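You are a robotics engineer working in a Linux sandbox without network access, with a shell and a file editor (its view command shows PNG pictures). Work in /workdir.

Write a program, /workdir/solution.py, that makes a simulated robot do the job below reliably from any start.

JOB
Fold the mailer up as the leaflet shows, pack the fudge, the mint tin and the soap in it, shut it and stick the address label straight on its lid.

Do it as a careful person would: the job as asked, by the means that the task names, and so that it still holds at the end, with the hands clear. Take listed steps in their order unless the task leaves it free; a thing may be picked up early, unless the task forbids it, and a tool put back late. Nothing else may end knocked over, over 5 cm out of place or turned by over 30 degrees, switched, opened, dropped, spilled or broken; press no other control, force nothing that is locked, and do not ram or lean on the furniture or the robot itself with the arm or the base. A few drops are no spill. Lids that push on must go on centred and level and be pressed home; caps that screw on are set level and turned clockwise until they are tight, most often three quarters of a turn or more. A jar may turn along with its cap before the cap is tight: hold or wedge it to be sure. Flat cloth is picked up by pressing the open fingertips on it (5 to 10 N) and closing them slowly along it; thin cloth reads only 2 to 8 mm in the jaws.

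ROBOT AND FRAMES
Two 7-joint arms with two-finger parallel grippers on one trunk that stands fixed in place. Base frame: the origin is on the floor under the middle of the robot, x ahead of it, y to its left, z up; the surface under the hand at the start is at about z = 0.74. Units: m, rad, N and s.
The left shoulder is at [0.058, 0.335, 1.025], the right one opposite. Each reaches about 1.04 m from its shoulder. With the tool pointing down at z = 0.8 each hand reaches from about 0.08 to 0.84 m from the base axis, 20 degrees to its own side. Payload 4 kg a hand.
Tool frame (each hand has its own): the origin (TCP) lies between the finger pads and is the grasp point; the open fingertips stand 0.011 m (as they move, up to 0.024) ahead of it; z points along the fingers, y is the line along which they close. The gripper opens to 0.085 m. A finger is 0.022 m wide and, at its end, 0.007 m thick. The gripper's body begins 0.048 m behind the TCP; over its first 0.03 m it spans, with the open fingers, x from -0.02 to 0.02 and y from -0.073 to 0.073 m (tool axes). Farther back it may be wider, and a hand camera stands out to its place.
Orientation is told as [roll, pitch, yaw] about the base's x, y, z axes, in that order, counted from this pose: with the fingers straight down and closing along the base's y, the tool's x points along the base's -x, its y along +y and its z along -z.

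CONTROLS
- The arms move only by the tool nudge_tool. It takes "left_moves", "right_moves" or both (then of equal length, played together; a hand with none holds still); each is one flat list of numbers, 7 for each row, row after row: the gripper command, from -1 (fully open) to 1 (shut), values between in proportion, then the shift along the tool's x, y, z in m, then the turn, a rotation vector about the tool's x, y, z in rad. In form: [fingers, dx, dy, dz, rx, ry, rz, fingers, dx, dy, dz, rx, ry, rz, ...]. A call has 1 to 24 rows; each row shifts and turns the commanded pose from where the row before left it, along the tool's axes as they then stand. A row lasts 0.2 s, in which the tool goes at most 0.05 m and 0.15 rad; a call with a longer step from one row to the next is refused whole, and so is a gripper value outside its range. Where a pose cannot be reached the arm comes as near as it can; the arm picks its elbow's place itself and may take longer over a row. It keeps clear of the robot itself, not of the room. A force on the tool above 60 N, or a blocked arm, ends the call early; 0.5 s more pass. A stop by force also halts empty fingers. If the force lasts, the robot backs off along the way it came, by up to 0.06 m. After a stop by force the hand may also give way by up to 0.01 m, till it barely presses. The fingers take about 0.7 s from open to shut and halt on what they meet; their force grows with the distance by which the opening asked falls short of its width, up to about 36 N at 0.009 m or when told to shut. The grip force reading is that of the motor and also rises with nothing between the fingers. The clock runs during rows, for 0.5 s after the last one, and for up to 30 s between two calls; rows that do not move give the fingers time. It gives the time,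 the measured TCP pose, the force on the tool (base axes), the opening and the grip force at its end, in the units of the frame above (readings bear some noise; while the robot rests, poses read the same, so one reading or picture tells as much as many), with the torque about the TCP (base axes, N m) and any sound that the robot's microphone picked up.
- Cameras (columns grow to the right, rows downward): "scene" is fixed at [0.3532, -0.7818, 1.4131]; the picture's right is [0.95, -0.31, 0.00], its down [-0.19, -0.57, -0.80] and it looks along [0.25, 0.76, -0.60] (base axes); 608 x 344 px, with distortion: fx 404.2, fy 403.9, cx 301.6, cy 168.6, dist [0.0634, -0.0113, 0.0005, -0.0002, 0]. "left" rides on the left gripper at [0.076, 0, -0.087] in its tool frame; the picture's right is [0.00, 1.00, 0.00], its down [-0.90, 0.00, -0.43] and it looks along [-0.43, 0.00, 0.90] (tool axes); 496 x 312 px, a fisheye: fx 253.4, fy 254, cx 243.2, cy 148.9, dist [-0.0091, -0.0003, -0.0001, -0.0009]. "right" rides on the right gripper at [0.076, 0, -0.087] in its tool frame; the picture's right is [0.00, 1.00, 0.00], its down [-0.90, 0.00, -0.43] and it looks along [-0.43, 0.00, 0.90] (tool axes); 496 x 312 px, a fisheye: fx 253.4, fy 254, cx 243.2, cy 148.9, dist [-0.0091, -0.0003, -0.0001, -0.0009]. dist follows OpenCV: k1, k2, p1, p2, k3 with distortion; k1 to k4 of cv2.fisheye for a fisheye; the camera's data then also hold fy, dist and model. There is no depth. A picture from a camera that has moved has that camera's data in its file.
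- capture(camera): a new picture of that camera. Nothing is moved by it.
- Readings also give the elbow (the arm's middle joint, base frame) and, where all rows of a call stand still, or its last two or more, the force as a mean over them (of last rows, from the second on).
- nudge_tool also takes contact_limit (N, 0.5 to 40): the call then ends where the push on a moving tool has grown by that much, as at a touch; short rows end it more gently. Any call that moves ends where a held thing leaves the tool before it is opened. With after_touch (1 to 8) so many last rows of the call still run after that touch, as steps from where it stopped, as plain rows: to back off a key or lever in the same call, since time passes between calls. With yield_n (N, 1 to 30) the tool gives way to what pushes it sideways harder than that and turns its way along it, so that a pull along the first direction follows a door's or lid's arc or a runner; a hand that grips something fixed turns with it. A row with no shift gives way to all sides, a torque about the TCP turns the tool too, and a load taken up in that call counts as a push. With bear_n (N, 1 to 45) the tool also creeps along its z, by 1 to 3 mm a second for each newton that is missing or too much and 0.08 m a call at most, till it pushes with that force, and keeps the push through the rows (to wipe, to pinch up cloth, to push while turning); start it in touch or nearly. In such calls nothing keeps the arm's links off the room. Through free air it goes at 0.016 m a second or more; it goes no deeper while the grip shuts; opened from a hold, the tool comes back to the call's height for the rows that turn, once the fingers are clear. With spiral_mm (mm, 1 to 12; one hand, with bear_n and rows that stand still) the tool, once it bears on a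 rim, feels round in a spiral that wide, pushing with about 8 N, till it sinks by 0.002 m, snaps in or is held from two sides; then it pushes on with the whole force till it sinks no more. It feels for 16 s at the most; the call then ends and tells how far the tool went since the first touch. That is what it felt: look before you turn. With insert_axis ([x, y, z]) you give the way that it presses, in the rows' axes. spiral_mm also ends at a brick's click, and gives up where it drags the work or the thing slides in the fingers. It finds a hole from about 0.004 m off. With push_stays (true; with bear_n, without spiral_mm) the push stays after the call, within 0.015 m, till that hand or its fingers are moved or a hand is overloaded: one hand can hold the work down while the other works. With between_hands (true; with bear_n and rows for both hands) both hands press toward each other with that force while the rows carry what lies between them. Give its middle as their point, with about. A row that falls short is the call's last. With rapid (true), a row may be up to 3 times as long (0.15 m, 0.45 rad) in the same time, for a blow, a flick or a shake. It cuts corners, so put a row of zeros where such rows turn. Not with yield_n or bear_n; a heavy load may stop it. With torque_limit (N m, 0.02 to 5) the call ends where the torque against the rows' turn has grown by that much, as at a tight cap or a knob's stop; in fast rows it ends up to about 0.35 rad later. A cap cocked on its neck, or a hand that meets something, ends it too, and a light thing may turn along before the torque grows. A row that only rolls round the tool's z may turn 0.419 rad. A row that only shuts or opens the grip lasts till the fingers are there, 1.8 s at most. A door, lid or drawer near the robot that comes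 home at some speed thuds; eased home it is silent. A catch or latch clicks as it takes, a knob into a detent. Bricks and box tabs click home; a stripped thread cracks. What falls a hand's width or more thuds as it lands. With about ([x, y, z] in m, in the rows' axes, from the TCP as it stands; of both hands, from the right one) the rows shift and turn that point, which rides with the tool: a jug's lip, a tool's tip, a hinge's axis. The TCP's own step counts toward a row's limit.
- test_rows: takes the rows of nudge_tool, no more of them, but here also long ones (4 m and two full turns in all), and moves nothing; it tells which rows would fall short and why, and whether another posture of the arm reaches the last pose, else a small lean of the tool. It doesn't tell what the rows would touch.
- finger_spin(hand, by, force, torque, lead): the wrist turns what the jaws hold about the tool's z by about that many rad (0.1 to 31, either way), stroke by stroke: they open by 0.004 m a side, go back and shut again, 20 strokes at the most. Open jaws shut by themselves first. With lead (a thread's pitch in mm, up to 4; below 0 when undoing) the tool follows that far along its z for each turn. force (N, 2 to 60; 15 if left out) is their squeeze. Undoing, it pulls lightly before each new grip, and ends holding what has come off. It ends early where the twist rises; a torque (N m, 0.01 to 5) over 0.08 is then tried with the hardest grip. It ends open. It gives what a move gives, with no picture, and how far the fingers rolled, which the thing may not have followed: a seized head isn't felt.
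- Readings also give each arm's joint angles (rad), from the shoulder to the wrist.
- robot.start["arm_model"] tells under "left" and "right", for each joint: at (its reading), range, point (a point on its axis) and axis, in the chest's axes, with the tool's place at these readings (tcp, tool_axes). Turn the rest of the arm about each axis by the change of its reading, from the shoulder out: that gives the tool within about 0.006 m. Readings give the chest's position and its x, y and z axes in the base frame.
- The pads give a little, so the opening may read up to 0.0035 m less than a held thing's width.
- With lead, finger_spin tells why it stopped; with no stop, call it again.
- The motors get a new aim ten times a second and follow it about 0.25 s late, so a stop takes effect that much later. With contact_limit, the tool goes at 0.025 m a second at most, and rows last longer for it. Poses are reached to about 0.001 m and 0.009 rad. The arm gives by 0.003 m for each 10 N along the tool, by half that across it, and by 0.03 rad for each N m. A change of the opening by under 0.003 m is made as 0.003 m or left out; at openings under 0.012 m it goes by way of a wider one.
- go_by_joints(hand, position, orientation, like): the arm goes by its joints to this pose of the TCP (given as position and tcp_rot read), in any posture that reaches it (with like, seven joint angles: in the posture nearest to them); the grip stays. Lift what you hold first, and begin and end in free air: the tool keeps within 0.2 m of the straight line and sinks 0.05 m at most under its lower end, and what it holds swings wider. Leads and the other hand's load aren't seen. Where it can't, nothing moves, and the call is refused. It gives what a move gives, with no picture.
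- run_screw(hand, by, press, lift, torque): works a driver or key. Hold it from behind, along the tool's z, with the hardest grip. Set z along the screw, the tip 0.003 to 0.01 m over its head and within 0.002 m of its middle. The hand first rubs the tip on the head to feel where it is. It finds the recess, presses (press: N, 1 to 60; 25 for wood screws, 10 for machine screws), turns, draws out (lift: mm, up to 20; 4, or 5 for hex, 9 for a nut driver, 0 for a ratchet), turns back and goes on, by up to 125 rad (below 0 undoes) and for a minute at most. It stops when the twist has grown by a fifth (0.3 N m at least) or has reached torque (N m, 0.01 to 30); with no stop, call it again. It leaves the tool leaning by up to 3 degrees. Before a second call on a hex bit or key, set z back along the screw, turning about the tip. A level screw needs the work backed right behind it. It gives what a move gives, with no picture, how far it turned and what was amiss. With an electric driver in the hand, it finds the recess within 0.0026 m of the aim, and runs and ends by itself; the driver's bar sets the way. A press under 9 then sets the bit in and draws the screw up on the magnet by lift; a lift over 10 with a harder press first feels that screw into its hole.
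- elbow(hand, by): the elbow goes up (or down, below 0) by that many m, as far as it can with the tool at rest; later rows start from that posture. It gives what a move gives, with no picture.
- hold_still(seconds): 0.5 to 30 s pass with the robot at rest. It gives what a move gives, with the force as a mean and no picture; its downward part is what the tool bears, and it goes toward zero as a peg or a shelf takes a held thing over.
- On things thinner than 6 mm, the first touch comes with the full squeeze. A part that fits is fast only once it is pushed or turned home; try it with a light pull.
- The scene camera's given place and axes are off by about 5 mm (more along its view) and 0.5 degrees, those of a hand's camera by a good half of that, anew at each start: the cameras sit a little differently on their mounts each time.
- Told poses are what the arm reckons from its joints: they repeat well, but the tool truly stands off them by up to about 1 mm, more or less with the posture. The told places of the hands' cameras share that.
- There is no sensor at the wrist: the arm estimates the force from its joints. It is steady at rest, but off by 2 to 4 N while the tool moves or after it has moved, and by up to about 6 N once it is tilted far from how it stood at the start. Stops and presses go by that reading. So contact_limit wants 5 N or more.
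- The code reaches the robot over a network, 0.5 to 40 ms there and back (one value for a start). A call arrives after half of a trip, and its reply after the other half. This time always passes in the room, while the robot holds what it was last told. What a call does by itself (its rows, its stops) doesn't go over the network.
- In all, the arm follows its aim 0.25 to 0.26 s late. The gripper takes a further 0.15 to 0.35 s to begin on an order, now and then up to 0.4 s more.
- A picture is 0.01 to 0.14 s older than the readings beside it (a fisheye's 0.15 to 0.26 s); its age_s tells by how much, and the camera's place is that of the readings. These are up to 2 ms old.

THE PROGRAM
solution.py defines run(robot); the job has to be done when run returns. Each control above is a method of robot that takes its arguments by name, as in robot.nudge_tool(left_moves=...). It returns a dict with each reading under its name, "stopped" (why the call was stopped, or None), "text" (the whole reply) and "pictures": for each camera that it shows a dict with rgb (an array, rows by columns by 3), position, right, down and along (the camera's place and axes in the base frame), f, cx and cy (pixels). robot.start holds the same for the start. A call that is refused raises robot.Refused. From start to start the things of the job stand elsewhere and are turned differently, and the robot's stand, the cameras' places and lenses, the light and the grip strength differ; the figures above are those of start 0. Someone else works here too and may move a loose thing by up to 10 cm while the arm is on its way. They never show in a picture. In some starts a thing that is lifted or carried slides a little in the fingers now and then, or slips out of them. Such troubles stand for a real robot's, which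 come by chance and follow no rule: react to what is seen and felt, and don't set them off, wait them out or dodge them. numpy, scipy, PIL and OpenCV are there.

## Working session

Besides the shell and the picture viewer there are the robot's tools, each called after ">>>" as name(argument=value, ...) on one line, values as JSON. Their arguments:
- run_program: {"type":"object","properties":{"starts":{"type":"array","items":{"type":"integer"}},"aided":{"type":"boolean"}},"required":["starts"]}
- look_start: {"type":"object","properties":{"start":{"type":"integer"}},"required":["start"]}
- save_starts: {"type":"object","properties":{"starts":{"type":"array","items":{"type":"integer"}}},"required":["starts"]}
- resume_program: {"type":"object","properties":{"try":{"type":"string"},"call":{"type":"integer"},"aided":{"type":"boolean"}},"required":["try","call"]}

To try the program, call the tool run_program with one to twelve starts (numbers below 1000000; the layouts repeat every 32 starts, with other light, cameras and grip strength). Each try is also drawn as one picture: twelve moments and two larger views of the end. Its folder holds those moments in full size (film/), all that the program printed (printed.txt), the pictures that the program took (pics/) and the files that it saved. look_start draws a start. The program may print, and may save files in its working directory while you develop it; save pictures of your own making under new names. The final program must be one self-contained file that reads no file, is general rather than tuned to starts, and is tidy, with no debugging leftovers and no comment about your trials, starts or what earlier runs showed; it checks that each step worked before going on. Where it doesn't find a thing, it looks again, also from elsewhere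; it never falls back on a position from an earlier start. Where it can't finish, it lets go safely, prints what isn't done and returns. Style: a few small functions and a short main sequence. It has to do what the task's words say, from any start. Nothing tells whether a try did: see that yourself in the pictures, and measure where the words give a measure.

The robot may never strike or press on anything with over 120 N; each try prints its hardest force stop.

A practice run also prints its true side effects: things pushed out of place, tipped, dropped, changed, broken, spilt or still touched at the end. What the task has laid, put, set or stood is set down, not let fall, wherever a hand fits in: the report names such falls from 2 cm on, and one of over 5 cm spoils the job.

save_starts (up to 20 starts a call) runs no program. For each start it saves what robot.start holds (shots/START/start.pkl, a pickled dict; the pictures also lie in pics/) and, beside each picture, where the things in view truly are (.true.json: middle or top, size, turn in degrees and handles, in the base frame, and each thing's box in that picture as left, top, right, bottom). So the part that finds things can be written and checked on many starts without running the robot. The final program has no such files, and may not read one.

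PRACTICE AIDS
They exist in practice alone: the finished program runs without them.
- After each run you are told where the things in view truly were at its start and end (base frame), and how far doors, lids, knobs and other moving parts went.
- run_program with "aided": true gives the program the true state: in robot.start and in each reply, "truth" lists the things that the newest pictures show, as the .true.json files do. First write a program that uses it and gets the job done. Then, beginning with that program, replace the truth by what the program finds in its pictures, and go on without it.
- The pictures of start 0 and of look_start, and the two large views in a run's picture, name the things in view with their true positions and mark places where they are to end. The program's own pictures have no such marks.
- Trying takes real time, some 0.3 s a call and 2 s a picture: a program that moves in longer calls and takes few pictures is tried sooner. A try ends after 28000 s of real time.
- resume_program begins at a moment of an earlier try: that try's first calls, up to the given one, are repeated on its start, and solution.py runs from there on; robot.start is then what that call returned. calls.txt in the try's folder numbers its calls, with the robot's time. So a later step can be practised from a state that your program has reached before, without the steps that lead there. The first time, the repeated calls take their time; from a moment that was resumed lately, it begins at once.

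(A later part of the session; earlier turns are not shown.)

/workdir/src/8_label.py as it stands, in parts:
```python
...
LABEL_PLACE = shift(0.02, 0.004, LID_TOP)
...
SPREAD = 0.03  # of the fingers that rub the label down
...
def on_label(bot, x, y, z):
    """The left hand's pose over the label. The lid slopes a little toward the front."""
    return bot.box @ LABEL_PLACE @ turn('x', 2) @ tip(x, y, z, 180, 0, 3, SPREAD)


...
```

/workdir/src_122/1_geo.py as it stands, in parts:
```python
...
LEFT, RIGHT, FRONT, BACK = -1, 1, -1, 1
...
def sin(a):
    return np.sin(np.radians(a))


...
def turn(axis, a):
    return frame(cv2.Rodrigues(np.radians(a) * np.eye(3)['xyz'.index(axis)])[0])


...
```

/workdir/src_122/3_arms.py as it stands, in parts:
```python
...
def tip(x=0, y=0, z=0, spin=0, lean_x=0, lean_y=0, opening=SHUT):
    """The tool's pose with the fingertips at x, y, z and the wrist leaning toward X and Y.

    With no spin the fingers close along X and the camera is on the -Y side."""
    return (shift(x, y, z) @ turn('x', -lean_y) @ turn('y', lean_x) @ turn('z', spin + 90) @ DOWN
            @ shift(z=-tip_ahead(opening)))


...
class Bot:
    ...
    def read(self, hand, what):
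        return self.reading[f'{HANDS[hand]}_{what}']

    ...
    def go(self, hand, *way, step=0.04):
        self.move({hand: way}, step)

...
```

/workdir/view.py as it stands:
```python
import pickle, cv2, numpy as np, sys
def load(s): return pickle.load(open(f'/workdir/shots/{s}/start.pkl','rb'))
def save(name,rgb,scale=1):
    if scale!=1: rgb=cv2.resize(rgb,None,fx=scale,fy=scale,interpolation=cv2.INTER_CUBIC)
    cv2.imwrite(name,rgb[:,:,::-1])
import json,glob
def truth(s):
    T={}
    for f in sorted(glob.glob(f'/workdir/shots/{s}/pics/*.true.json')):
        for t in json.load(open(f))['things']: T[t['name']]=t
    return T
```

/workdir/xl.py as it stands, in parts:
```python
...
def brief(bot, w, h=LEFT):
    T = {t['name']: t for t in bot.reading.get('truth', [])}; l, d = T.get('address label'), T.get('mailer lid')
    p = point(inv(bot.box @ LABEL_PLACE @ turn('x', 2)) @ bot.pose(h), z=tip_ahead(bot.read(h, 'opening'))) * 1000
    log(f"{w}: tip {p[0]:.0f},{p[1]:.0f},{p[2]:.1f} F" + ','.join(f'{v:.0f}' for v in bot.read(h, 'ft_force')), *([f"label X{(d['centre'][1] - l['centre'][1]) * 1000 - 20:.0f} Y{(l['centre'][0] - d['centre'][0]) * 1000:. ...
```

View /workdir/v/leaf.png

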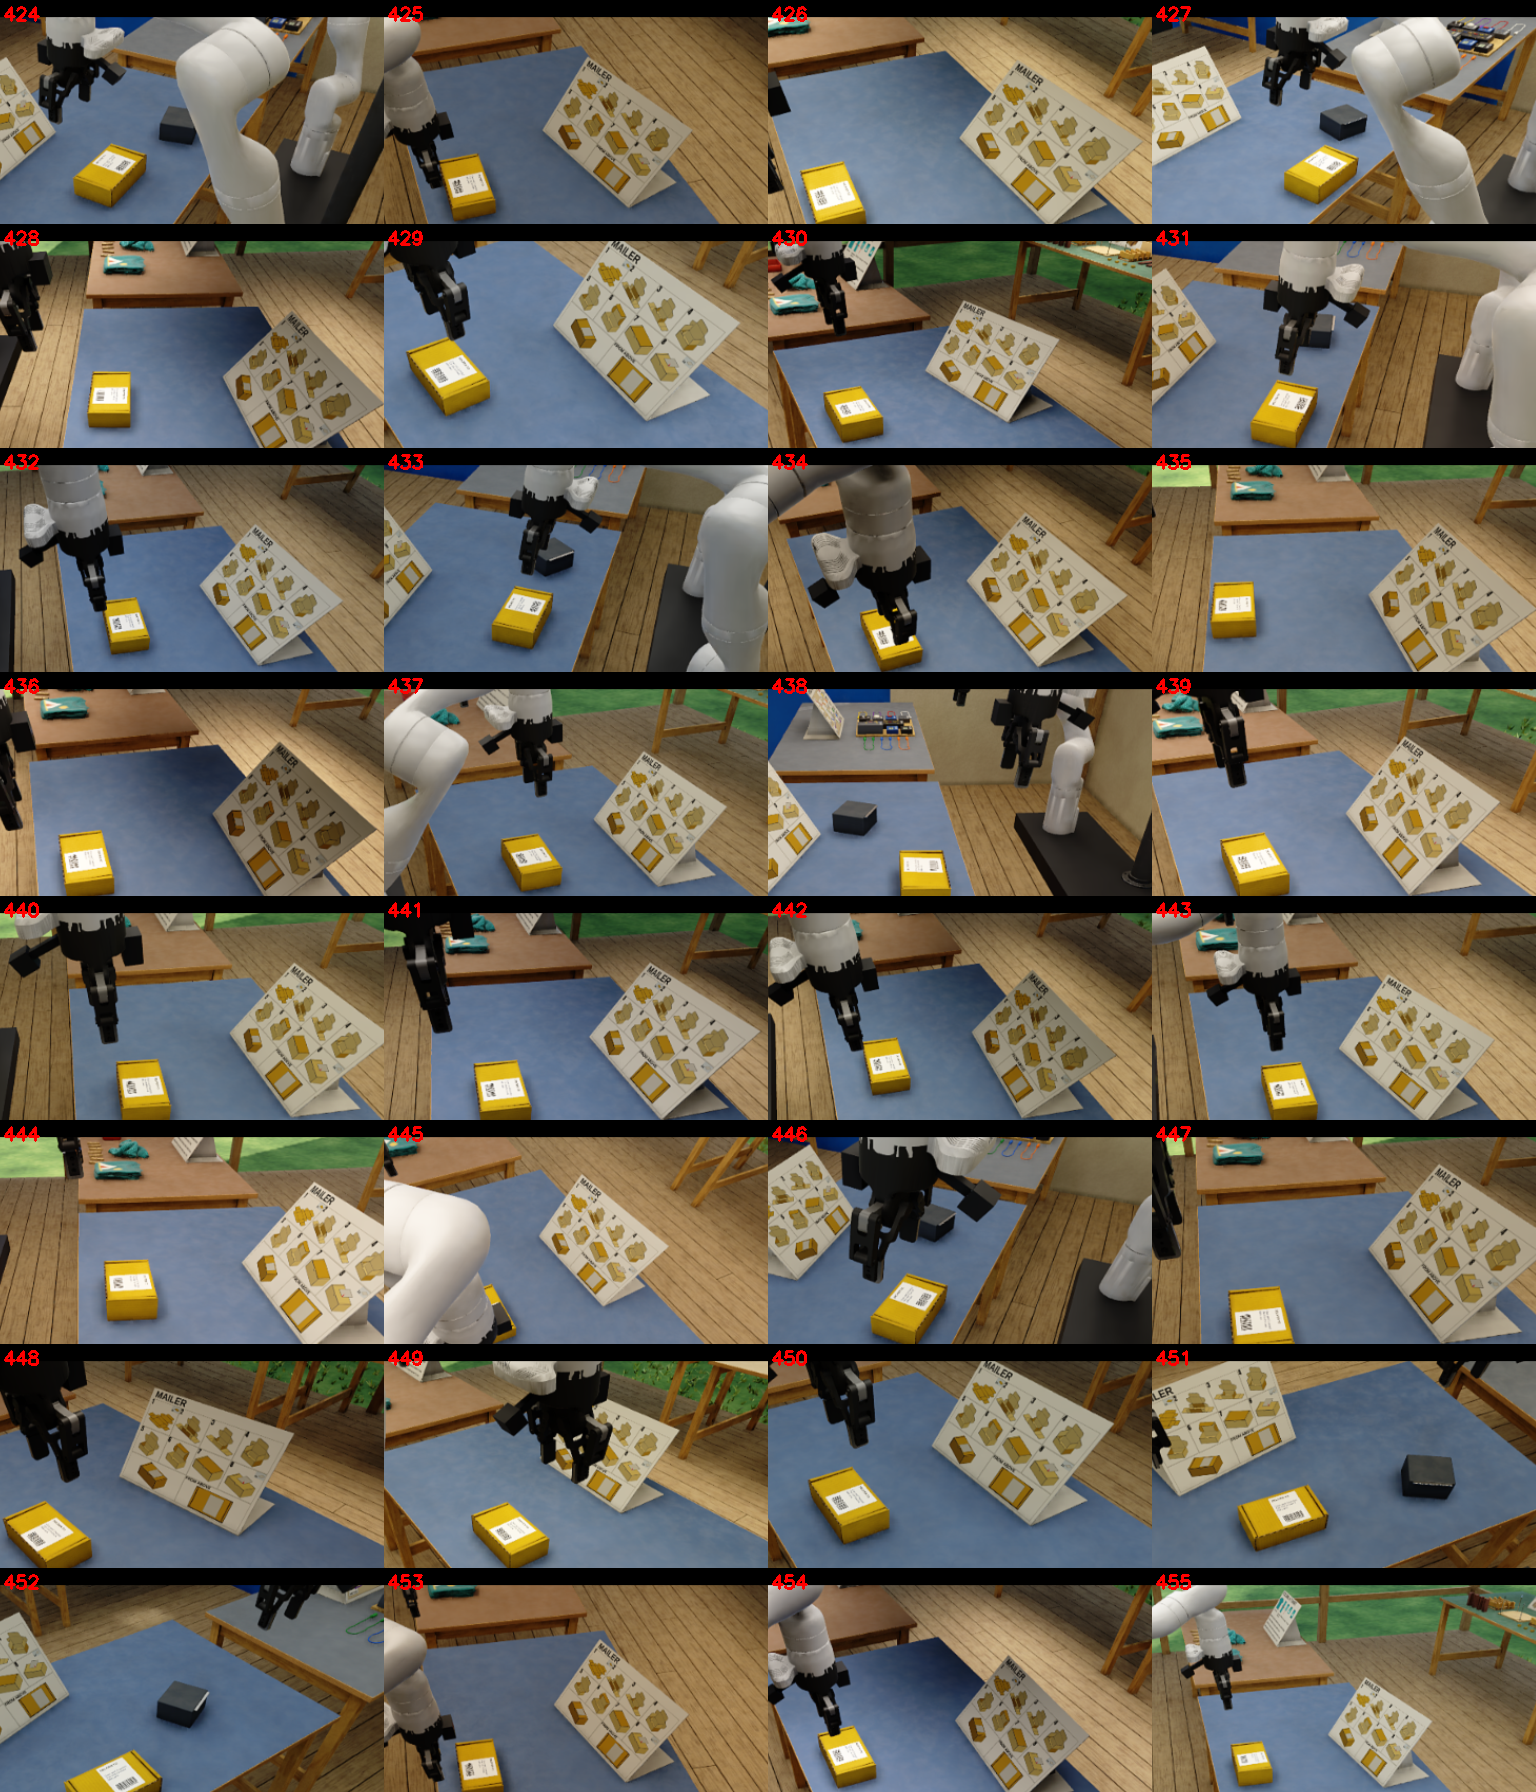

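```bash
cd /workdir; python3 - <<'E'
import cv2,numpy as np
d='runs/136_start448/pics/'
I=[cv2.resize(cv2.imread(d+f)[10:260,100:350],None,fx=3,fy=3,interpolation=cv2.INTER_CUBIC) for f in ('644_left.png','667_left.png')]
cv2.imwrite('v/a.png',np.hstack(I))
E
cat off.py | head -30; cat pk.py | head -30
```

```text
"""offline helpers"""
import glob,pickle,time,sys,builtins
builtins.log=lambda *a:None
from view import load,truth,save
exec(''.join(open(f).read() for f in sorted(glob.glob('/workdir/src/[0-9]_*.py'))))
np.set_printoptions(precision=2,suppress=True,linewidth=200)
def overlay(v,name,st,col=(255,0,0),im=None):
    im=cv2.resize(v.picture['rgb'],None,fx=ZOOM,fy=ZOOM,interpolation=cv2.INTER_CUBIC) if im is None else im
    m=v.draw(*rims(name,st)); im[(m>0)&(cv2.erode(m,np.ones((3,3)))==0)]=col
    return im
def grid(ims,n,f='v/a.png',scale=1):
    ims=list(ims)
    while len(ims)%n: ims.append(ims[0]*0)
    im=np.vstack([np.hstack(ims[i:i+n]) for i in range(0,len(ims),n)])
    if scale!=1: im=cv2.resize(im,None,fx=scale,fy=scale,interpolation=cv2.INTER_AREA)
    save('/workdir/'+f,im)
CAL={(k,h,i):s for k,s in (('offset',0.003),('tilt',0.4)) for h in HANDS for i in range(3)}
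import cv2,glob,numpy as np,sys
I=[]
for r in sys.argv[1:]:
    F=sorted(glob.glob(f'runs/{r}_start*/pics/*.png'))[-2:]
    a,b=[cv2.imread(f) for f in F]
    I.append(np.hstack([cv2.resize(a,None,fx=1.6,fy=1.6,interpolation=cv2.INTER_CUBIC),cv2.resize(b[20:176,150:398],(794,499),interpolation=cv2.INTER_CUBIC)]))
cv2.imwrite('v/a.png',np.vstack(I))
```

View /workdir/v/a.png

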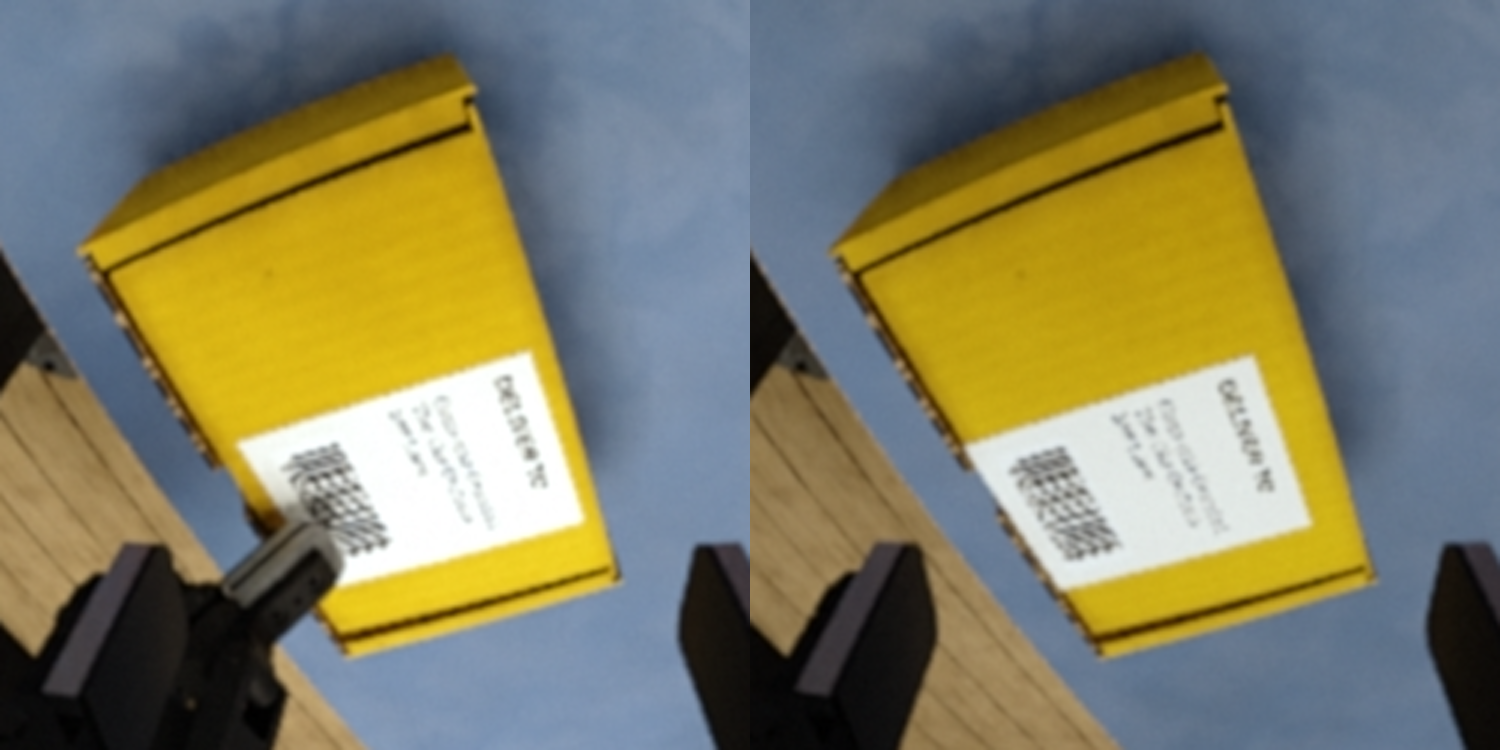

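```bash
cd /workdir && for r in 126 131 132 134; do echo "--- $r"; cat runs/${r}_*/log.txt | cut -c1-230 | head -42; done
```

```text
--- 126
10 [-0.1 -0.6  0.6]
laid r [  0.3 -36.9  11.3] w0 F[0.6, -0.8, -0.2] [([0.532, 0.003, 0.811], -91.0, 1, [0.809, 0.812])] [([0.534, 0.024, 0.808], 90.9)]
held l [ 0.6 25.1 -0.6] w32 F[-6.8, 4.0, 17.7] r [  0.6 -36.8  11. ] w0 F[0.8, 0.6, 0.0] [([0.533, 0.003, 0.81], -91.0, 1, [0.809, 0.812])] [([0.535, 0.024, 0.808], 91.5)]
opened l [ 0.5 25.5 -0.5] w32 F[-6.1, 3.8, 17.8] r [  0.9 -32.8  15.8] w12 F[0.6, -1.1, -1.0] [([0.533, 0.003, 0.811], -91.0, 0, [0.81, 0.811])] [([0.535, 0.024, 0.808], 91.5)]
drawn l [ 0.7 25.5 -0.2] w32 F[-5.7, 3.5, 17.5] r [  0.9 -63.1  29.7] w12 F[1.3, -0.5, -0.4] [([0.533, 0.003, 0.81], -91.0, 2, [0.808, 0.812])] [([0.535, 0.024, 0.809], 91.5)]
away l [ 0.9 25.9 -0.1] w32 F[-5.3, 3.4, 17.6] [([0.533, 0.003, 0.81], -91.0, 2, [0.808, 0.812])] [([0.535, 0.024, 0.809], 91.5)]
rim l [ 0.9 26.3 -0.3] w31 F[-4.0, 2.8, 16.7] r [79.6 -8.  -2. ] w62 F[-3.1, 0.6, 19.0] [([0.534, 0.003, 0.81], -91.0, 2, [0.808, 0.812])] [([0.536, 0.024, 0.809], 91.5)]
   rubbed 4.1 l [ 1.  -1.8 -0.8] w30 F[-5.7, 2.4, 6.4] r [79.6 -7.9 -2. ] w62 F[-3.4, 0.5, 19.5] [([0.534, 0.002, 0.81], -91.0, 2, [0.808, 0.812])] [([0.535, 0.024, 0.808], 91.5)]
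   rubbed 3.8 l [-9.2 -2.  -1.1] w30 F[-5.9, 0.9, 6.5] r [79.6 -7.8 -2. ] w62 F[-3.2, 0.4, 19.6] [([0.533, 0.002, 0.81], -91.0, 2, [0.808, 0.812])] [([0.535, 0.024, 0.808], 91.5)]
   rubbed 3.8 l [12.7 -2.6 -1.1] w30 F[-5.2, 2.0, 7.5] r [79.6 -7.8 -2. ] w62 F[-3.2, 0.5, 19.3] [([0.534, 0.002, 0.81], -91.0, 2, [0.808, 0.812])] [([0.535, 0.024, 0.808], 91.5)]
   >> 19 rim_held:1065 stopped in row 3 (right hand): the held thing left the tool; the commanded pose is now the measured one
   >> 26 tip_slow:1295 stopped in row 3 (left hand): the held thing left the tool; the commanded pose is now the measured one
20 [('address label', [0.56, 0.002, 0.815], 2, [0.812, 0.817]), ('mailer lid', [0.561, 0.024, 0.813], None, None)]
35 [('address label', [0.58, 0.002, 0.825], 16, [0.811, 0.839]), ('mailer lid', [0.581, 0.023, 0.823], None, None)]
50 [('address label', [0.598, 0.002, 0.83], 28, [0.807, 0.854]), ('mailer lid', [0.599, 0.023, 0.828], None, None)]
   >> 31 tip_slow:1299 stopped in row 3 (left hand): the held thing left the tool; the commanded pose is now the measured one
let go l [-220.6   -3.8   69.2] w50 F[0.4, -0.9, -2.3] r [180.   -4.6  69. ] w50 F[-0.3, 0.9, -0.6] [([0.545, 0.003, 0.81], -90.0, 2, [0.809, 0.812])] [([0.547, 0.024, 0.809], 91.0)]
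== one call 35 t1159
== end call 36 t1161
real 178
--- 131
start l [ 1.5 26.3 -0.2] w31 F[-0.8, 3.6, 13.7] r [79.1 -7.9 -2.3] w62 F[-1.7, -1.0, 18.7] [([0.533, 0.003, 0.81], -90.0, 2, [0.808, 0.812])] [([0.535, 0.024, 0.808], 91.5)]
   >> 2 tilt:1305 stopped in row 3 (right hand): the held thing left the tool; the commanded pose is now the measured one
20 [('address label', [0.541, 0.173, 0.74], 0, [0.74, 0.74]), ('mailer lid', [0.565, 0.024, 0.824], None, None)]
35 [('address label', [0.541, 0.173, 0.74], 0, [0.74, 0.74]), ('mailer lid', [0.587, 0.023, 0.83], None, None)]
50 [('address label', [0.541, 0.173, 0.74], 0, [0.74, 0.74]), ('mailer lid', [0.611, 0.023, 0.83], None, None)]
   >> 13 tip_slow:1299 stopped in row 3 (left hand): the held thing left the tool; the commanded pose is now the measured one
let go l [-220.5   -4.    68.7] w49 F[-0.9, 1.3, -0.6] r [179.5  -4.2  69.1] w50 F[1.0, 1.8, -1.3] [([0.533, 0.172, 0.74], 180.0, 1, [0.74, 0.741])] [([0.534, 0.024, 0.808], 91.2)]
== one call 17 t1132
== end call 18 t1134
real 67.59
--- 132
start l [ 1.5 26.3 -0.2] w31 F[-0.8, 3.6, 13.7] r [79.1 -7.9 -2.3] w62 F[-1.7, -1.0, 18.7] [([0.533, 0.003, 0.81], -90.0, 2, [0.808, 0.812])] [([0.535, 0.024, 0.808], 91.5)]
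0 0.025 -0.005 l [ 1.1 26.2  0.1] w30 F[2.1, 1.6, 5.2] r [79.2 -7.9 -2.3] w62 F[-1.8, -1.0, 19.0] [([0.533, 0.003, 0.81], -90.0, 2, [0.808, 0.812])] [([0.535, 0.024, 0.808], 91.4)]
0 0.020 -0.005 l [ 1.  23.2 -0.1] w30 F[3.3, 1.7, 5.5] r [79.2 -7.9 -2.3] w62 F[-1.9, -1.1, 18.9] [([0.53, 0.003, 0.81], -91.0, 2, [0.808, 0.812])] [([0.534, 0.024, 0.808], 91.2)]
0 0.015 -0.005 l [ 0.7 18.1 -0.4] w30 F[4.5, 0.2, 3.9] r [79.2 -7.9 -2.3] w62 F[-1.9, -1.1, 18.9] [([0.525, 0.003, 0.81], -91.0, 2, [0.807, 0.812])] [([0.534, 0.024, 0.808], 91.2)]
0 0.010 -0.005 l [ 0.4 12.1 -0.6] w30 F[4.4, 0.8, 4.6] r [79.2 -7.9 -2.3] w62 F[-1.8, -1.1, 18.9] [([0.525, 0.003, 0.81], -91.0, 2, [0.807, 0.812])] [([0.534, 0.024, 0.808], 91.2)]
0 0.000 -0.005 l [ 0.5  2.6 -0.8] w30 F[4.9, 1.9, 4.8] r [79.2 -7.9 -2.3] w62 F[-1.8, -1.2, 18.9] [([0.525, 0.003, 0.81], -91.0, 2, [0.807, 0.812])] [([0.534, 0.024, 0.808], 91.2)]
0 -0.010 -0.005 l [ 0.4 -6.7 -1.2] w30 F[5.9, 0.1, 4.6] r [79.2 -7.9 -2.3] w62 F[-1.9, -1.1, 19.0] [([0.525, 0.003, 0.81], -91.0, 2, [0.807, 0.812])] [([0.534, 0.024, 0.808], 91.2)]
0 -0.020 -0.005 l [  0.1 -16.9  -1.6] w30 F[5.0, 1.4, 3.8] r [79.2 -7.9 -2.3] w62 F[-1.9, -1.1, 19.0] [([0.525, 0.003, 0.81], -91.0, 2, [0.807, 0.812])] [([0.534, 0.024, 0.808], 91.2)]
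0 -0.040 -0.005 l [  1.4 -38.3  -2.4] w30 F[4.7, 0.7, 3.4] r [79.2 -7.9 -2.3] w62 F[-1.8, -1.0, 18.9] [([0.525, 0.003, 0.81], -91.0, 2, [0.807, 0.812])] [([0.534, 0.024, 0.808], 91.2)]
0 0.000 -0.005 l [ 2.1 -2.5 -1. ] w30 F[-4.0, 2.2, 5.4] r [79.2 -7.9 -2.3] w62 F[-1.7, -1.1, 18.6] [([0.526, 0.003, 0.81], -91.0, 2, [0.807, 0.812])] [([0.535, 0.024, 0.808], 91.5)]
   >> 11 tilt:1305 stopped in row 3 (right hand): the held thing left the tool; the commanded pose is now the measured one
   >> 18 tip_slow:1295 stopped in row 1 (left hand): the held thing left the tool; the commanded pose is now the measured one
20 [('address label', [0.557, 0.003, 0.829], 15, [0.816, 0.843]), ('mailer lid', [0.565, 0.023, 0.825], None, None)]
35 [('address label', [0.581, 0.002, 0.837], 30, [0.811, 0.862]), ('mailer lid', [0.588, 0.022, 0.831], None, None)]
50 [('address label', [0.607, 0.001, 0.837], 45, [0.801, 0.873]), ('mailer lid', [0.612, 0.021, 0.83], None, None)]
   >> 23 tip_slow:1299 stopped in row 3 (right hand): the held thing left the tool; the commanded pose is now the measured one
let go l [-219.5   -4.2   68.8] w49 F[0.9, 0.1, -1.5] r [179.6  -4.4  68.7] w49 F[0.5, 1.5, -1.1] [([0.524, 0.003, 0.81], -92.0, 2, [0.808, 0.812])] [([0.533, 0.023, 0.808], 91.3)]
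== one call 27 t1142
== end call 28 t1144
real 83.61
--- 134
start l [ 1.5 26.3 -0.2] w31 F[-0.8, 3.6, 13.7] r [79.1 -7.9 -2.3] w62 F[-1.7, -1.0, 18.7] [([0.533, 0.003, 0.81], -90.0, 2, [0.808, 0.812])] [([0.535, 0.024, 0.808], 91.5)]
0 25 -5: tip 1,26,-0.8 F2,2,5 label X1 Y-2 yaw-90 t2 z8-12
5 25 -5: tip 3,26,-1.0 F-2,6,7 label X3 Y-2 yaw-90 t2 z8-12
10 25 -5: tip 8,26,-0.8 F-1,5,6 label X7 Y-2 yaw-90 t2 z8-12
14 25 -5: tip 13,26,-0.9 F-0,7,6 label X12 Y-2 yaw-91 t2 z8-12
12 28 -5: tip 13,27,-0.9 F-2,4,5 label X12 Y-1 yaw-91 t2 z8-12
12 20 -5: tip 13,23,-0.8 F5,1,5 label X12 Y-4 yaw-91 t2 z8-12
12 12 -5: tip 13,14,-0.7 F4,2,4 label X12 Y-9 yaw-92 t2 z7-12
12 0 -5: tip 13,3,-1.0 F7,2,5 label X12 Y-9 yaw-92 t2 z7-12
12 -12 -5: tip 13,-10,-1.0 F4,2,4 label X12 Y-9 yaw-91 t2 z7-12
12 -25 -5: tip 13,-22,-1.3 F5,1,4 label X12 Y-9 yaw-91 t2 z7-12
12 -40 -5: tip 13,-38,-1.2 F4,1,4 label X12 Y-9 yaw-91 t2 z7-12
12 -25 -5: tip 14,-27,-1.0 F-5,0,6 label X12 Y-9 yaw-91 t2 z7-12
12 -12 -5: tip 14,-14,-1.0 F-4,1,6 label X12 Y-9 yaw-91 t2 z7-12
12 0 -5: tip 15,-3,-0.9 F-5,1,7 label X12 Y-9 yaw-91 t2 z8-12
12 0 4: tip 13,-0,5.0 F0,3,-3 label X12 Y-9 yaw-91 t2 z7-12
12 0 15: tip 13,-1,16.0 F0,0,-3 label X12 Y-9 yaw-91 t2 z7-12
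-11 28 15: tip -11,27,16.0 F0,0,1 label X12 Y-9 yaw-91 t2 z7-12
-11 28 2: tip -10,28,2.5 F0,1,1 label X12 Y-9 yaw-91 t2 z7-12
-11 28 -5: tip -10,28,-0.8 F-1,3,6 label X12 Y-9 yaw-91 t4 z6-15
-11 20 -5: tip -10,23,-1.0 F4,1,4 label X12 Y-9 yaw-91 t2 z8-12
-11 12 -5: tip -10,15,-0.9 F5,0,4 label X12 Y-9 yaw-91 t2 z7-12
-11 0 -5: tip -10,2,-1.0 F5,1,4 label X12 Y-9 yaw-91 t2 z7-12
-11 -20 -5: tip -9,-18,-1.0 F5,1,6 label X12 Y-10 yaw-91 t2 z7-12
-11 -40 -5: tip -9,-38,-1.1 F4,1,4 label X12 Y-10 yaw-91 t2 z7-12
-11 -20 -5: tip -8,-23,-1.0 F-4,1,6 label X13 Y-7 yaw-92 t2 z7-12
-11 0 -5: tip -8,-3,-0.7 F-6,3,6 label X13 Y-6 yaw-92 t2 z8-12
{name:address label centre:[0.529, -0.009, 0.81] size:[0.076, 0.1, 0.0] yaw:-92 tilt:2 foot_top_z:[0.808, 0.812]}
   >> 28 tilt:1308 stopped in row 3 (right hand): the held thing left the tool; the commanded pose is now the measured one
20 [('address label', [0.561, -0.009, 0.829], 18, [0.813, 0.844]), ('mailer lid', [0.567, 0.024, 0.825], None, None)]
35 [('address label', [0.585, -0.01, 0.835], 32, [0.807, 0.862]), ('mailer lid', [0.589, 0.023, 0.83], None, None)]
50 [('address label', [0.61, -0.011, 0.834], 47, [0.797, 0.872]), ('mailer lid', [0.612, 0.022, 0.829], None, None)]
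   >> 39 tip_slow:1302 stopped in row 3 (left hand): the held thing left the tool; the commanded pose is now the measured one
let go l [-219.9   -3.9   68.5] w50 F[-0.7, -0.5, -1.4] r [179.7  -4.4  68.1] w49 F[-0.2, 0.7, -2.1] [([0.53, -0.009, 0.81], -92.0, 2, [0.808, 0.812])] [([0.536, 0.024, 0.808], 91.3)]
== one call 43 t1160
== end call 44 t1162
real 141.4
```

```bash
cd /workdir && cat >> xl.py <<'E'
def at_w(bot, x, y, z, w): return bot.box @ LABEL_PLACE @ turn('x', 2) @ tip(x / 1000, y / 1000, z / 1000, 180, 0, 3, w / 1000)
def spread(bot, pts, step=0.006):
    for x, y, z, w in pts:
        bot.go(LEFT, w / 1000, at_w(bot, x, y, z, w), step=step); brief(bot, f"{x} {y} {z} w{w}/{bot.read(LEFT, 'opening') * 1000:.0f} g{bot.read(LEFT, 'grip_force'):.0f}")
E
./e431 'spread(bot, [(0,25,-5,30),(0,25,-5,38),(0,25,-5,46),(0,25,-5,54),(0,25,-5,42),(0,25,-5,30),(0,25,5,30),(0,25,20,30)])'
```

```text
1400 lines
```

>>> resume_program(try="123_start431", call=672, aided=true)

```text
start 431: the program ran to its end; ended at 1152 s after 27 calls; force stops 0; side effects: none; picture: runs/137_start431/film.png
truly, at the start (base frame, m): mailer middle [0.496, 0.001, 0.741], turned -93.0 degrees; fudge middle [0.788, 0.176, 0.748], turned -34.0 degrees; mailer inside top [0.5, 0.0, 0.743], turned -93.0 degrees; mint tin middle [0.607, 0.335, 0.748], turned -76.0 degrees; soap middle [0.72, 0.339, 0.748], turned -93.0 degrees; address label middle [0.537, -0.445, 0.816], turned -80.0 degrees; mailer right wall top middle [0.488, -0.17, 0.741], turned to 0.0 degrees (shut 90.0, open 0.0); mailer right outer wall middle [0.49, -0.132, 0.741], turned to -0.0 degrees (shut 90.0, open 0.0); mailer right inner wall middle [0.486, -0.207, 0.741], turned to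 0.0 degrees (shut 90.0, open 0.0); mailer right back ear middle [0.582, -0.125, 0.741], turned to 0.0 degrees (shut 90.0, open 0.0); mailer left inner wall middle [0.507, 0.209, 0.741], turned to 0.0 degrees (shut 90.0, open 0.0); mailer right front ear middle [0.398, -0.116, 0.741], turned to -0.0 degrees (shut 90.0, open 0.0); mailer left wall top middle [0.505, 0.171, 0.741], turned to 0.0 degrees (shut 90.0, open 0.0); mailer right lid wing middle [0.676, -0.121, 0.741], turned to 0.0 degrees (shut 90.0, open 0.0); mailer left outer wall middle [0.503, 0.133, 0.741], turned to -0.0 degrees (shut 90.0, open 0.0); mailer back wall middle [0.59, -0.004, 0.741], turned to -0.0 degrees (shut 90.0, open 0.0)
truly, at the end (base frame, m): address label middle [0.535, -0.008, 0.81], turned -92.0 degrees; label feeder middle [0.57, -0.439, 0.777], turned -80.0 degrees; mailer left wall top middle [0.537, 0.119, 0.811], turned to 90.0 degrees (shut 90.0, open 0.0); mailer right wall top middle [0.533, -0.072, 0.81], turned to 90.4 degrees (shut 90.0, open 0.0); mailer left outer wall middle [0.537, 0.122, 0.776], turned to 89.6 degrees (shut 90.0, open 0.0); mailer right outer wall middle [0.533, -0.075, 0.776], turned to 89.6 degrees (shut 90.0, open 0.0); mailer left inner wall middle [0.537, 0.115, 0.777], turned to 89.4 degrees (shut 90.0, open 0.0); mailer left lid wing middle [0.538, 0.111, 0.783], turned to 89.2 degrees (shut 90.0, open 0.0); mailer right inner wall middle [0.534, -0.068, 0.776], turned to 89.0 degrees (shut 90.0, open 0.0)
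truly, parts that move: mailer right wall top turns from 90 (shut) to 0 (open) degrees: 0 at the start, 0 to 90.6 on the way, 90.4 at the end; mailer right outer wall turns from 90 (shut) to 0 (open) degrees: -0 at the start, -0 to 90.4 on the way, 89.6 at the end; mailer right inner wall turns from 90 (shut) to 0 (open) degrees: 0 at the start, 0 to 89 on the way, 89 at the end; mailer right back ear turns from 90 (shut) to 0 (open) degrees: 0 at the start, 0 to 0 on the way, 0 at the end; mailer left inner wall turns from 90 (shut) to 0 (open) degrees: 0 at the start, 0 to 89.4 on the way, 89.4 at the end; mailer right front ear turns from 90 (shut) to 0 (open) degrees: -0 at the start, -0 to -0 on the way, -0 at the end; mailer left wall top turns from 90 (shut) to 0 (open) degrees: 0 at the start, 0 to 90.1 on the way, 90 at the end; mailer right lid wing turns from 90 (shut) to 0 (open) degrees: 0 at the start, 0 to 93.1 on the way, 93.1 at the end
```

```bash
cd /workdir && ./l3
```

```text
start l [ 1.5 26.3 -0.2] w31 F[-0.8, 3.6, 13.7] [([0.533, 0.003, 0.81], -90.0, 2)] [([0.535, 0.024, 0.808], 91.5)]
0 25 -5 w30/30 g0: tip 1,26,-0.8 F2,1,5 label X1 Y-2 yaw-90 t2 z8-12
0 25 -5 w38/38 g0: tip 1,26,-0.9 F2,1,5 label X5 Y-2 yaw-91 t2 z8-12
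0 25 -5 w46/46 g0: tip 0,26,-1.0 F2,1,6 label X8 Y-2 yaw-91 t2 z8-12
0 25 -5 w54/55 g0: tip 1,26,-1.1 F4,3,5 label X12 Y-2 yaw-93 t2 z8-12
0 25 -5 w42/43 g2: tip 2,26,-0.9 F0,2,4 label X12 Y-2 yaw-93 t2 z8-12
0 25 -5 w30/32 g2: tip 1,26,-1.0 F1,2,4 label X12 Y-2 yaw-92 t2 z8-12
0 25 5 w30/31 g0: tip 1,24,5.4 F1,1,-1 label X11 Y-1 yaw-92 t2 z8-12
0 25 20 w30/31 g0: tip 1,24,20.3 F2,0,-1 label X11 Y-1 yaw-92 t2 z8-12
20 [('address label', [0.566, -0.008, 0.827], 18), ('mailer lid', [0.567, 0.023, 0.825])]
35 [('address label', [0.59, -0.009, 0.832], 33), ('mailer lid', [0.59, 0.023, 0.83])]
50 [('address label', [0.614, -0.009, 0.83], 48), ('mailer lid', [0.613, 0.022, 0.829])]
let go l [-220.6   -3.5   68.8] w49 F[0.1, -0.2, -0.4] r [180.5  -4.5  68.8] w50 F[0.2, 0.9, -0.7] [([0.535, -0.008, 0.81], -92.0, 2)] [([0.536, 0.023, 0.808], 91.2)]
real 88.67
```

```bash
cd /workdir; cat >> xl.py <<'E'
def rock(bot, pts, step=0.006):
    for x, y, z, a in pts:
        bot.go(LEFT, bot.box @ LABEL_PLACE @ turn('x', 2) @ tip(x / 1000, y / 1000, z / 1000 + 0.009 * abs(sin(a)), 180, 0, a, SPREAD), step=step); brief(bot, f"{x} {y} {z} a{a}")
E
./e431 'rock(bot, [(0,25,-5,3),(0,25,-5,8),(0,25,-5,14),(0,25,-5,20),(0,25,-5,10),(0,25,-5,3),(0,20,-5,3),(0,15,-5,3),(0,15,5,3),(0,15,20,3)])'
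```

```text
1403 lines
```

>>> resume_program(try="123_start431", call=672, aided=true)

```text
start 431: the program ran to its end; ended at 1144 s after 28 calls; force stops 0; side effects: none; picture: runs/138_start431/film.png
truly, at the start (base frame, m): mailer middle [0.496, 0.001, 0.741], turned -93.0 degrees; fudge middle [0.788, 0.176, 0.748], turned -34.0 degrees; mailer inside top [0.5, 0.0, 0.743], turned -93.0 degrees; mint tin middle [0.607, 0.335, 0.748], turned -76.0 degrees; soap middle [0.72, 0.339, 0.748], turned -93.0 degrees; address label middle [0.537, -0.445, 0.816], turned -80.0 degrees; mailer right wall top middle [0.488, -0.17, 0.741], turned to 0.0 degrees (shut 90.0, open 0.0); mailer right outer wall middle [0.49, -0.132, 0.741], turned to -0.0 degrees (shut 90.0, open 0.0); mailer right inner wall middle [0.486, -0.207, 0.741], turned to 0.0 degrees (shut 90.0, open 0.0); mailer right back ear middle [0.582, -0.125, 0.741], turned to 0.0 degrees (shut 90.0, open 0.0); mailer left inner wall middle [0.507, 0.209, 0.741], turned to 0.0 degrees (shut 90.0, open 0.0); mailer right front ear middle [0.398, -0.116, 0.741], turned to -0.0 degrees (shut 90.0, open 0.0); mailer left wall top middle [0.505, 0.171, 0.741], turned to 0.0 degrees (shut 90.0, open 0.0); mailer right lid wing middle [0.676, -0.121, 0.741], turned to 0.0 degrees (shut 90.0, open 0.0); mailer left outer wall middle [0.503, 0.133, 0.741], turned to -0.0 degrees (shut 90.0, open 0.0); mailer back wall middle [0.59, -0.004, 0.741], turned to -0.0 degrees (shut 90.0, open 0.0)
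truly, at the end (base frame, m): address label middle [0.673, -0.001, 0.74], turned -91.0 degrees; label feeder middle [0.57, -0.439, 0.777], turned -80.0 degrees; mailer left wall top middle [0.537, 0.119, 0.811], turned to 90.0 degrees (shut 90.0, open 0.0); mailer right wall top middle [0.532, -0.072, 0.81], turned to 90.6 degrees (shut 90.0, open 0.0); mailer left outer wall middle [0.537, 0.122, 0.776], turned to 89.6 degrees (shut 90.0, open 0.0); mailer right outer wall middle [0.532, -0.075, 0.776], turned to 89.6 degrees (shut 90.0, open 0.0); mailer left inner wall middle [0.537, 0.115, 0.777], turned to 89.4 degrees (shut 90.0, open 0.0); mailer right inner wall middle [0.532, -0.068, 0.776], turned to 88.9 degrees (shut 90.0, open 0.0); mailer left lid wing middle [0.538, 0.111, 0.783], turned to 89.2 degrees (shut 90.0, open 0.0)
truly, parts that move: mailer right wall top turns from 90 (shut) to 0 (open) degrees: 0 at the start, 0 to 90.6 on the way, 90.6 at the end; mailer right outer wall turns from 90 (shut) to 0 (open) degrees: -0 at the start, -0 to 90.4 on the way, 89.6 at the end; mailer right inner wall turns from 90 (shut) to 0 (open) degrees: 0 at the start, 0 to 88.9 on the way, 88.9 at the end; mailer right back ear turns from 90 (shut) to 0 (open) degrees: 0 at the start, 0 to 0 on the way, 0 at the end; mailer left inner wall turns from 90 (shut) to 0 (open) degrees: 0 at the start, 0 to 89.4 on the way, 89.4 at the end; mailer right front ear turns from 90 (shut) to 0 (open) degrees: -0 at the start, -0 to -0 on the way, -0 at the end; mailer left wall top turns from 90 (shut) to 0 (open) degrees: 0 at the start, 0 to 90.1 on the way, 90 at the end; mailer right lid wing turns from 90 (shut) to 0 (open) degrees: 0 at the start, 0 to 93.1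 on the way, 93.1 at the end
```

```bash
cd /workdir && ./l3
```

```text
start l [ 1.5 26.3 -0.2] w31 F[-0.8, 3.6, 13.7] [([0.533, 0.003, 0.81], -90.0, 2)] [([0.535, 0.024, 0.808], 91.5)]
0 25 -5 a3: tip 1,26,-0.7 F2,1,4 label X1 Y-2 yaw-90 t2 z8-12
0 25 -5 a8: tip 1,25,0.1 F0,-0,4 label X1 Y-3 yaw-90 t2 z8-12
0 25 -5 a14: tip 1,25,1.5 F-2,3,6 label X1 Y-3 yaw-90 t2 z8-12
0 25 -5 a20: tip 1,25,2.7 F-0,2,6 label X1 Y-3 yaw-90 t2 z8-12
0 25 -5 a10: tip 1,25,0.7 F1,-0,4 label X1 Y-2 yaw-90 t2 z8-12
0 25 -5 a3: tip 1,25,-0.8 F2,2,5 label X1 Y-2 yaw-90 t2 z8-12
0 20 -5 a3: tip 1,22,-0.8 F5,1,4 label X1 Y-3 yaw-90 t2 z8-12
0 15 -5 a3: tip 1,17,-0.7 F4,2,3 label X1 Y-2 yaw-90 t2 z8-12
0 15 5 a3: tip 1,14,6.5 F1,2,-2 label X1 Y-2 yaw-90 t2 z8-12
0 15 20 a3: tip 1,15,21.8 F0,1,-2 label X1 Y-2 yaw-90 t2 z8-12
20 [('address label', [0.565, 0.002, 0.828], 18), ('mailer lid', [0.566, 0.023, 0.825])]
35 [('address label', [0.674, -0.001, 0.746], 18, [0.73, 0.762]), ('mailer lid', [0.589, 0.022, 0.83])]
50 [('address label', [0.673, -0.001, 0.74], 0, [0.74, 0.74]), ('mailer lid', [0.613, 0.021, 0.829])]
let go l [-220.4   -3.9   68.9] w50 F[0.6, -1.9, -0.8] r [180.   -4.2  68.8] w49 F[0.6, 0.9, -1.2] [([0.673, -0.001, 0.74], -91.0, 0, [0.74, 0.74])] [([0.535, 0.024, 0.80
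real 70.86
```

```bash
cd /workdir; for r in 096 109 115 117 118 119 120; do echo "--- $r"; sed -n '/^def STEPS/,/return \[/p' runs/${r}_*/solution.py | cut -c1-330 | sed -n '3,9p'; grep -E "^(35|38|40|50) " runs/${r}_*/log.txt | tail -1 | cut -c1-70; done
```

```text
--- 096
50 [('address label', [0.664, 0.002, 0.74], 0, [0.74, 0.74]), ('mailer
--- 109
        try: label_mailer(bot)
        except Failed as e: log('failed', e); let_go(bot, RIGHT)
    def tip_test(bot): tip_slow(bot, [20, 35, 50, 65], False)
    return [lab, tip_test]
50 [('address label', [0.612, 0.003, 0.832], 48, [0.795, 0.869]), ('ma
--- 115
        P = lambda x, y, z, lx=20: bot.box @ LABEL_PLACE @ tip(x, y, z, 0, lx, opening=0.04) @ shift(y=0.02)
        bot.go(RIGHT, 0.04, P(0, 0, 0.1), P(0, 0, 0.01))
        bot.go(RIGHT, P(0, 0, -0.004), step=0.003); bot.wait(8); show(bot, f'press')
        bot.go(RIGHT, P(0, 0, 0.1))
        tip_slow(bot, [20, 35], False)
    return [one]
35 [('mailer', [0.55, 0.026, 0.775], 35, [0.741, 0.81]), ('address lab
--- 117
        press2(bot, 0, 0.025, 0.012, 2)
        tip_slow(bot, [20, 38], False)
    return [one]
38 [('address label', [0.68, 0.002, 0.74], 0, [0.74, 0.741]), ('mailer
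--- 118
        press1(bot, 0, 0.03, 0.004, 2)
        tip_slow(bot, [20, 38], False)
    return [one]
38 [('address label', [0.681, 0.004, 0.747], 20, [0.73, 0.764]), ('mai
--- 119
        press1(bot, 0, 0, 0.010, 2)
        tip_slow(bot, [20, 38], False)
    return [one]
38 [('address label', [0.678, 0.004, 0.74], 0, [0.74, 0.741]), ('maile
--- 120
        setup(bot)
        rub_label(bot)
        tilt(bot)
    return [one]
50 [('address label', [0.614, -0.003, 0.83], 48, [0.793, 0.867]), ('ma
```

```bash
cd /workdir && cat >> xl.py <<'E'
def loosen(bot):
    for a in (3, 8, 14, 20, 10, 3): bot.go(LEFT, bot.box @ LABEL_PLACE @ turn('x', 2) @ tip(0, 0.025, -0.005 + 0.009 * abs(sin(a)), 180, 0, a, SPREAD), step=0.006)
    brief(bot, 'loosened')
def stroke(bot, pts, step=0.006): bot.go(LEFT, *[on_label(bot, x / 1000, y / 1000, z / 1000) for x, y, z in pts], step=step); brief(bot, 'stroked')
E
./e431 'loosen(bot); stroke(bot, [(0,13,-5),(0,27,-5)]*7); trace(bot, [(0,27,15)])'
```

```text
1407 lines
```

>>> resume_program(try="123_start431", call=672, aided=true)

```text
start 431: the program ran to its end; ended at 1151 s after 27 calls; force stops 0; side effects: none; picture: runs/139_start431/film.png
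truly, at the start (base frame, m): mailer middle [0.496, 0.001, 0.741], turned -93.0 degrees; fudge middle [0.788, 0.176, 0.748], turned -34.0 degrees; mailer inside top [0.5, 0.0, 0.743], turned -93.0 degrees; mint tin middle [0.607, 0.335, 0.748], turned -76.0 degrees; soap middle [0.72, 0.339, 0.748], turned -93.0 degrees; address label middle [0.537, -0.445, 0.816], turned -80.0 degrees; mailer right wall top middle [0.488, -0.17, 0.741], turned to 0.0 degrees (shut 90.0, open 0.0); mailer right outer wall middle [0.49, -0.132, 0.741], turned to -0.0 degrees (shut 90.0, open 0.0); mailer right inner wall middle [0.486, -0.207, 0.741], turned to 0.0 degrees (shut 90.0, open 0.0); mailer right back ear middle [0.582, -0.125, 0.741], turned to 0.0 degrees (shut 90.0, open 0.0); mailer left inner wall middle [0.507, 0.209, 0.741], turned to 0.0 degrees (shut 90.0, open 0.0); mailer right front ear middle [0.398, -0.116, 0.741], turned to -0.0 degrees (shut 90.0, open 0.0); mailer left wall top middle [0.505, 0.171, 0.741], turned to 0.0 degrees (shut 90.0, open 0.0); mailer right lid wing middle [0.676, -0.121, 0.741], turned to 0.0 degrees (shut 90.0, open 0.0); mailer left outer wall middle [0.503, 0.133, 0.741], turned to -0.0 degrees (shut 90.0, open 0.0); mailer back wall middle [0.59, -0.004, 0.741], turned to -0.0 degrees (shut 90.0, open 0.0)
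truly, at the end (base frame, m): address label middle [0.675, -0.001, 0.74], turned -92.0 degrees; label feeder middle [0.57, -0.439, 0.777], turned -80.0 degrees; mailer left wall top middle [0.537, 0.119, 0.811], turned to 89.4 degrees (shut 90.0, open 0.0); mailer right wall top middle [0.533, -0.072, 0.81], turned to 90.5 degrees (shut 90.0, open 0.0); mailer left outer wall middle [0.537, 0.122, 0.776], turned to 89.6 degrees (shut 90.0, open 0.0); mailer right outer wall middle [0.533, -0.075, 0.776], turned to 89.6 degrees (shut 90.0, open 0.0); mailer left lid wing middle [0.539, 0.111, 0.785], turned to 89.2 degrees (shut 90.0, open 0.0); mailer right lid wing middle [0.534, -0.062, 0.785], turned to 93.1 degrees (shut 90.0, open 0.0)
truly, parts that move: mailer right wall top turns from 90 (shut) to 0 (open) degrees: 0 at the start, 0 to 90.6 on the way, 90.5 at the end; mailer right outer wall turns from 90 (shut) to 0 (open) degrees: -0 at the start, -0 to 90.4 on the way, 89.6 at the end; mailer right inner wall turns from 90 (shut) to 0 (open) degrees: 0 at the start, 0 to 88.9 on the way, 88.9 at the end; mailer right back ear turns from 90 (shut) to 0 (open) degrees: 0 at the start, 0 to 0 on the way, 0 at the end; mailer left inner wall turns from 90 (shut) to 0 (open) degrees: 0 at the start, 0 to 90 on the way, 90 at the end; mailer right front ear turns from 90 (shut) to 0 (open) degrees: -0 at the start, -0 to -0 on the way, -0 at the end; mailer left wall top turns from 90 (shut) to 0 (open) degrees: 0 at the start, 0 to 90.1 on the way, 89.4 at the end; mailer right lid wing turns from 90 (shut) to 0 (open) degrees: 0 at the start, 0 to 93.1 on the way, 93.1 at the end
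```

```bash
cd /workdir && ./l3 130 | grep -v "^let go\|^real\|^start\|^20 "; ./e431 'loosen(bot); stroke(bot, [(0,-14,-5),(0,25,-5),(0,0,-5)]); trace(bot, [(0,0,15)])'
```

```text
loosened: tip 1,25,-0.8 F2,2,5 label X1 Y-2 yaw-90 t2 z8-12
stroked: tip 2,26,-0.4 F-5,2,8 label X1 Y-1 yaw-91 t0 z11-12
0 27 15: tip 0,27,16.5 F1,1,-1 label X1 Y-1 yaw-91 t0 z11-12
35 [('address label', [0.675, -0.001, 0.74], 0, [0.74, 0.74]), ('mailer lid', [0.591, 0.022, 0.831])]
50 [('address label', [0.675, -0.001, 0.74], 0, [0.74, 0.74]), ('mailer lid', [0.615, 0.022, 0.83])]
1407 lines
```

>>> resume_program(try="123_start431", call=672, aided=true)

```text
start 431: the program ran to its end; ended at 1146 s after 26 calls; force stops 0; side effects: none; picture: runs/140_start431/film.png
truly, at the start (base frame, m): mailer middle [0.496, 0.001, 0.741], turned -93.0 degrees; fudge middle [0.788, 0.176, 0.748], turned -34.0 degrees; mailer inside top [0.5, 0.0, 0.743], turned -93.0 degrees; mint tin middle [0.607, 0.335, 0.748], turned -76.0 degrees; soap middle [0.72, 0.339, 0.748], turned -93.0 degrees; address label middle [0.537, -0.445, 0.816], turned -80.0 degrees; mailer right wall top middle [0.488, -0.17, 0.741], turned to 0.0 degrees (shut 90.0, open 0.0); mailer right outer wall middle [0.49, -0.132, 0.741], turned to -0.0 degrees (shut 90.0, open 0.0); mailer right inner wall middle [0.486, -0.207, 0.741], turned to 0.0 degrees (shut 90.0, open 0.0); mailer right back ear middle [0.582, -0.125, 0.741], turned to 0.0 degrees (shut 90.0, open 0.0); mailer left inner wall middle [0.507, 0.209, 0.741], turned to 0.0 degrees (shut 90.0, open 0.0); mailer right front ear middle [0.398, -0.116, 0.741], turned to -0.0 degrees (shut 90.0, open 0.0); mailer left wall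 top middle [0.505, 0.171, 0.741], turned to 0.0 degrees (shut 90.0, open 0.0); mailer right lid wing middle [0.676, -0.121, 0.741], turned to 0.0 degrees (shut 90.0, open 0.0); mailer left outer wall middle [0.503, 0.133, 0.741], turned to -0.0 degrees (shut 90.0, open 0.0); mailer back wall middle [0.59, -0.004, 0.741], turned to -0.0 degrees (shut 90.0, open 0.0)
truly, at the end (base frame, m): address label middle [0.674, 0.0, 0.74], turned -91.0 degrees; label feeder middle [0.57, -0.439, 0.777], turned -80.0 degrees; mailer left wall top middle [0.537, 0.119, 0.811], turned to 89.9 degrees (shut 90.0, open 0.0); mailer right wall top middle [0.532, -0.072, 0.81], turned to 90.6 degrees (shut 90.0, open 0.0); mailer left outer wall middle [0.537, 0.122, 0.776], turned to 89.6 degrees (shut 90.0, open 0.0); mailer right outer wall middle [0.532, -0.075, 0.776], turned to 89.6 degrees (shut 90.0, open 0.0); mailer left inner wall middle [0.537, 0.115, 0.777], turned to 89.5 degrees (shut 90.0, open 0.0); mailer right inner wall middle [0.532, -0.068, 0.776], turned to 88.9 degrees (shut 90.0, open 0.0); mailer left lid wing middle [0.538, 0.111, 0.783], turned to 89.2 degrees (shut 90.0, open 0.0)
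truly, parts that move: mailer right wall top turns from 90 (shut) to 0 (open) degrees: 0 at the start, 0 to 90.6 on the way, 90.6 at the end; mailer right outer wall turns from 90 (shut) to 0 (open) degrees: -0 at the start, -0 to 90.4 on the way, 89.6 at the end; mailer right inner wall turns from 90 (shut) to 0 (open) degrees: 0 at the start, 0 to 88.9 on the way, 88.9 at the end; mailer right back ear turns from 90 (shut) to 0 (open) degrees: 0 at the start, 0 to 0 on the way, 0 at the end; mailer left inner wall turns from 90 (shut) to 0 (open) degrees: 0 at the start, 0 to 89.5 on the way, 89.5 at the end; mailer right front ear turns from 90 (shut) to 0 (open) degrees: -0 at the start, -0 to -0 on the way, -0 at the end; mailer left wall top turns from 90 (shut) to 0 (open) degrees: 0 at the start, 0 to 90.1 on the way, 89.9 at the end; mailer right lid wing turns from 90 (shut) to 0 (open) degrees: 0 at the start, 0 to 93.1 on the way, 93.1 at the end
```

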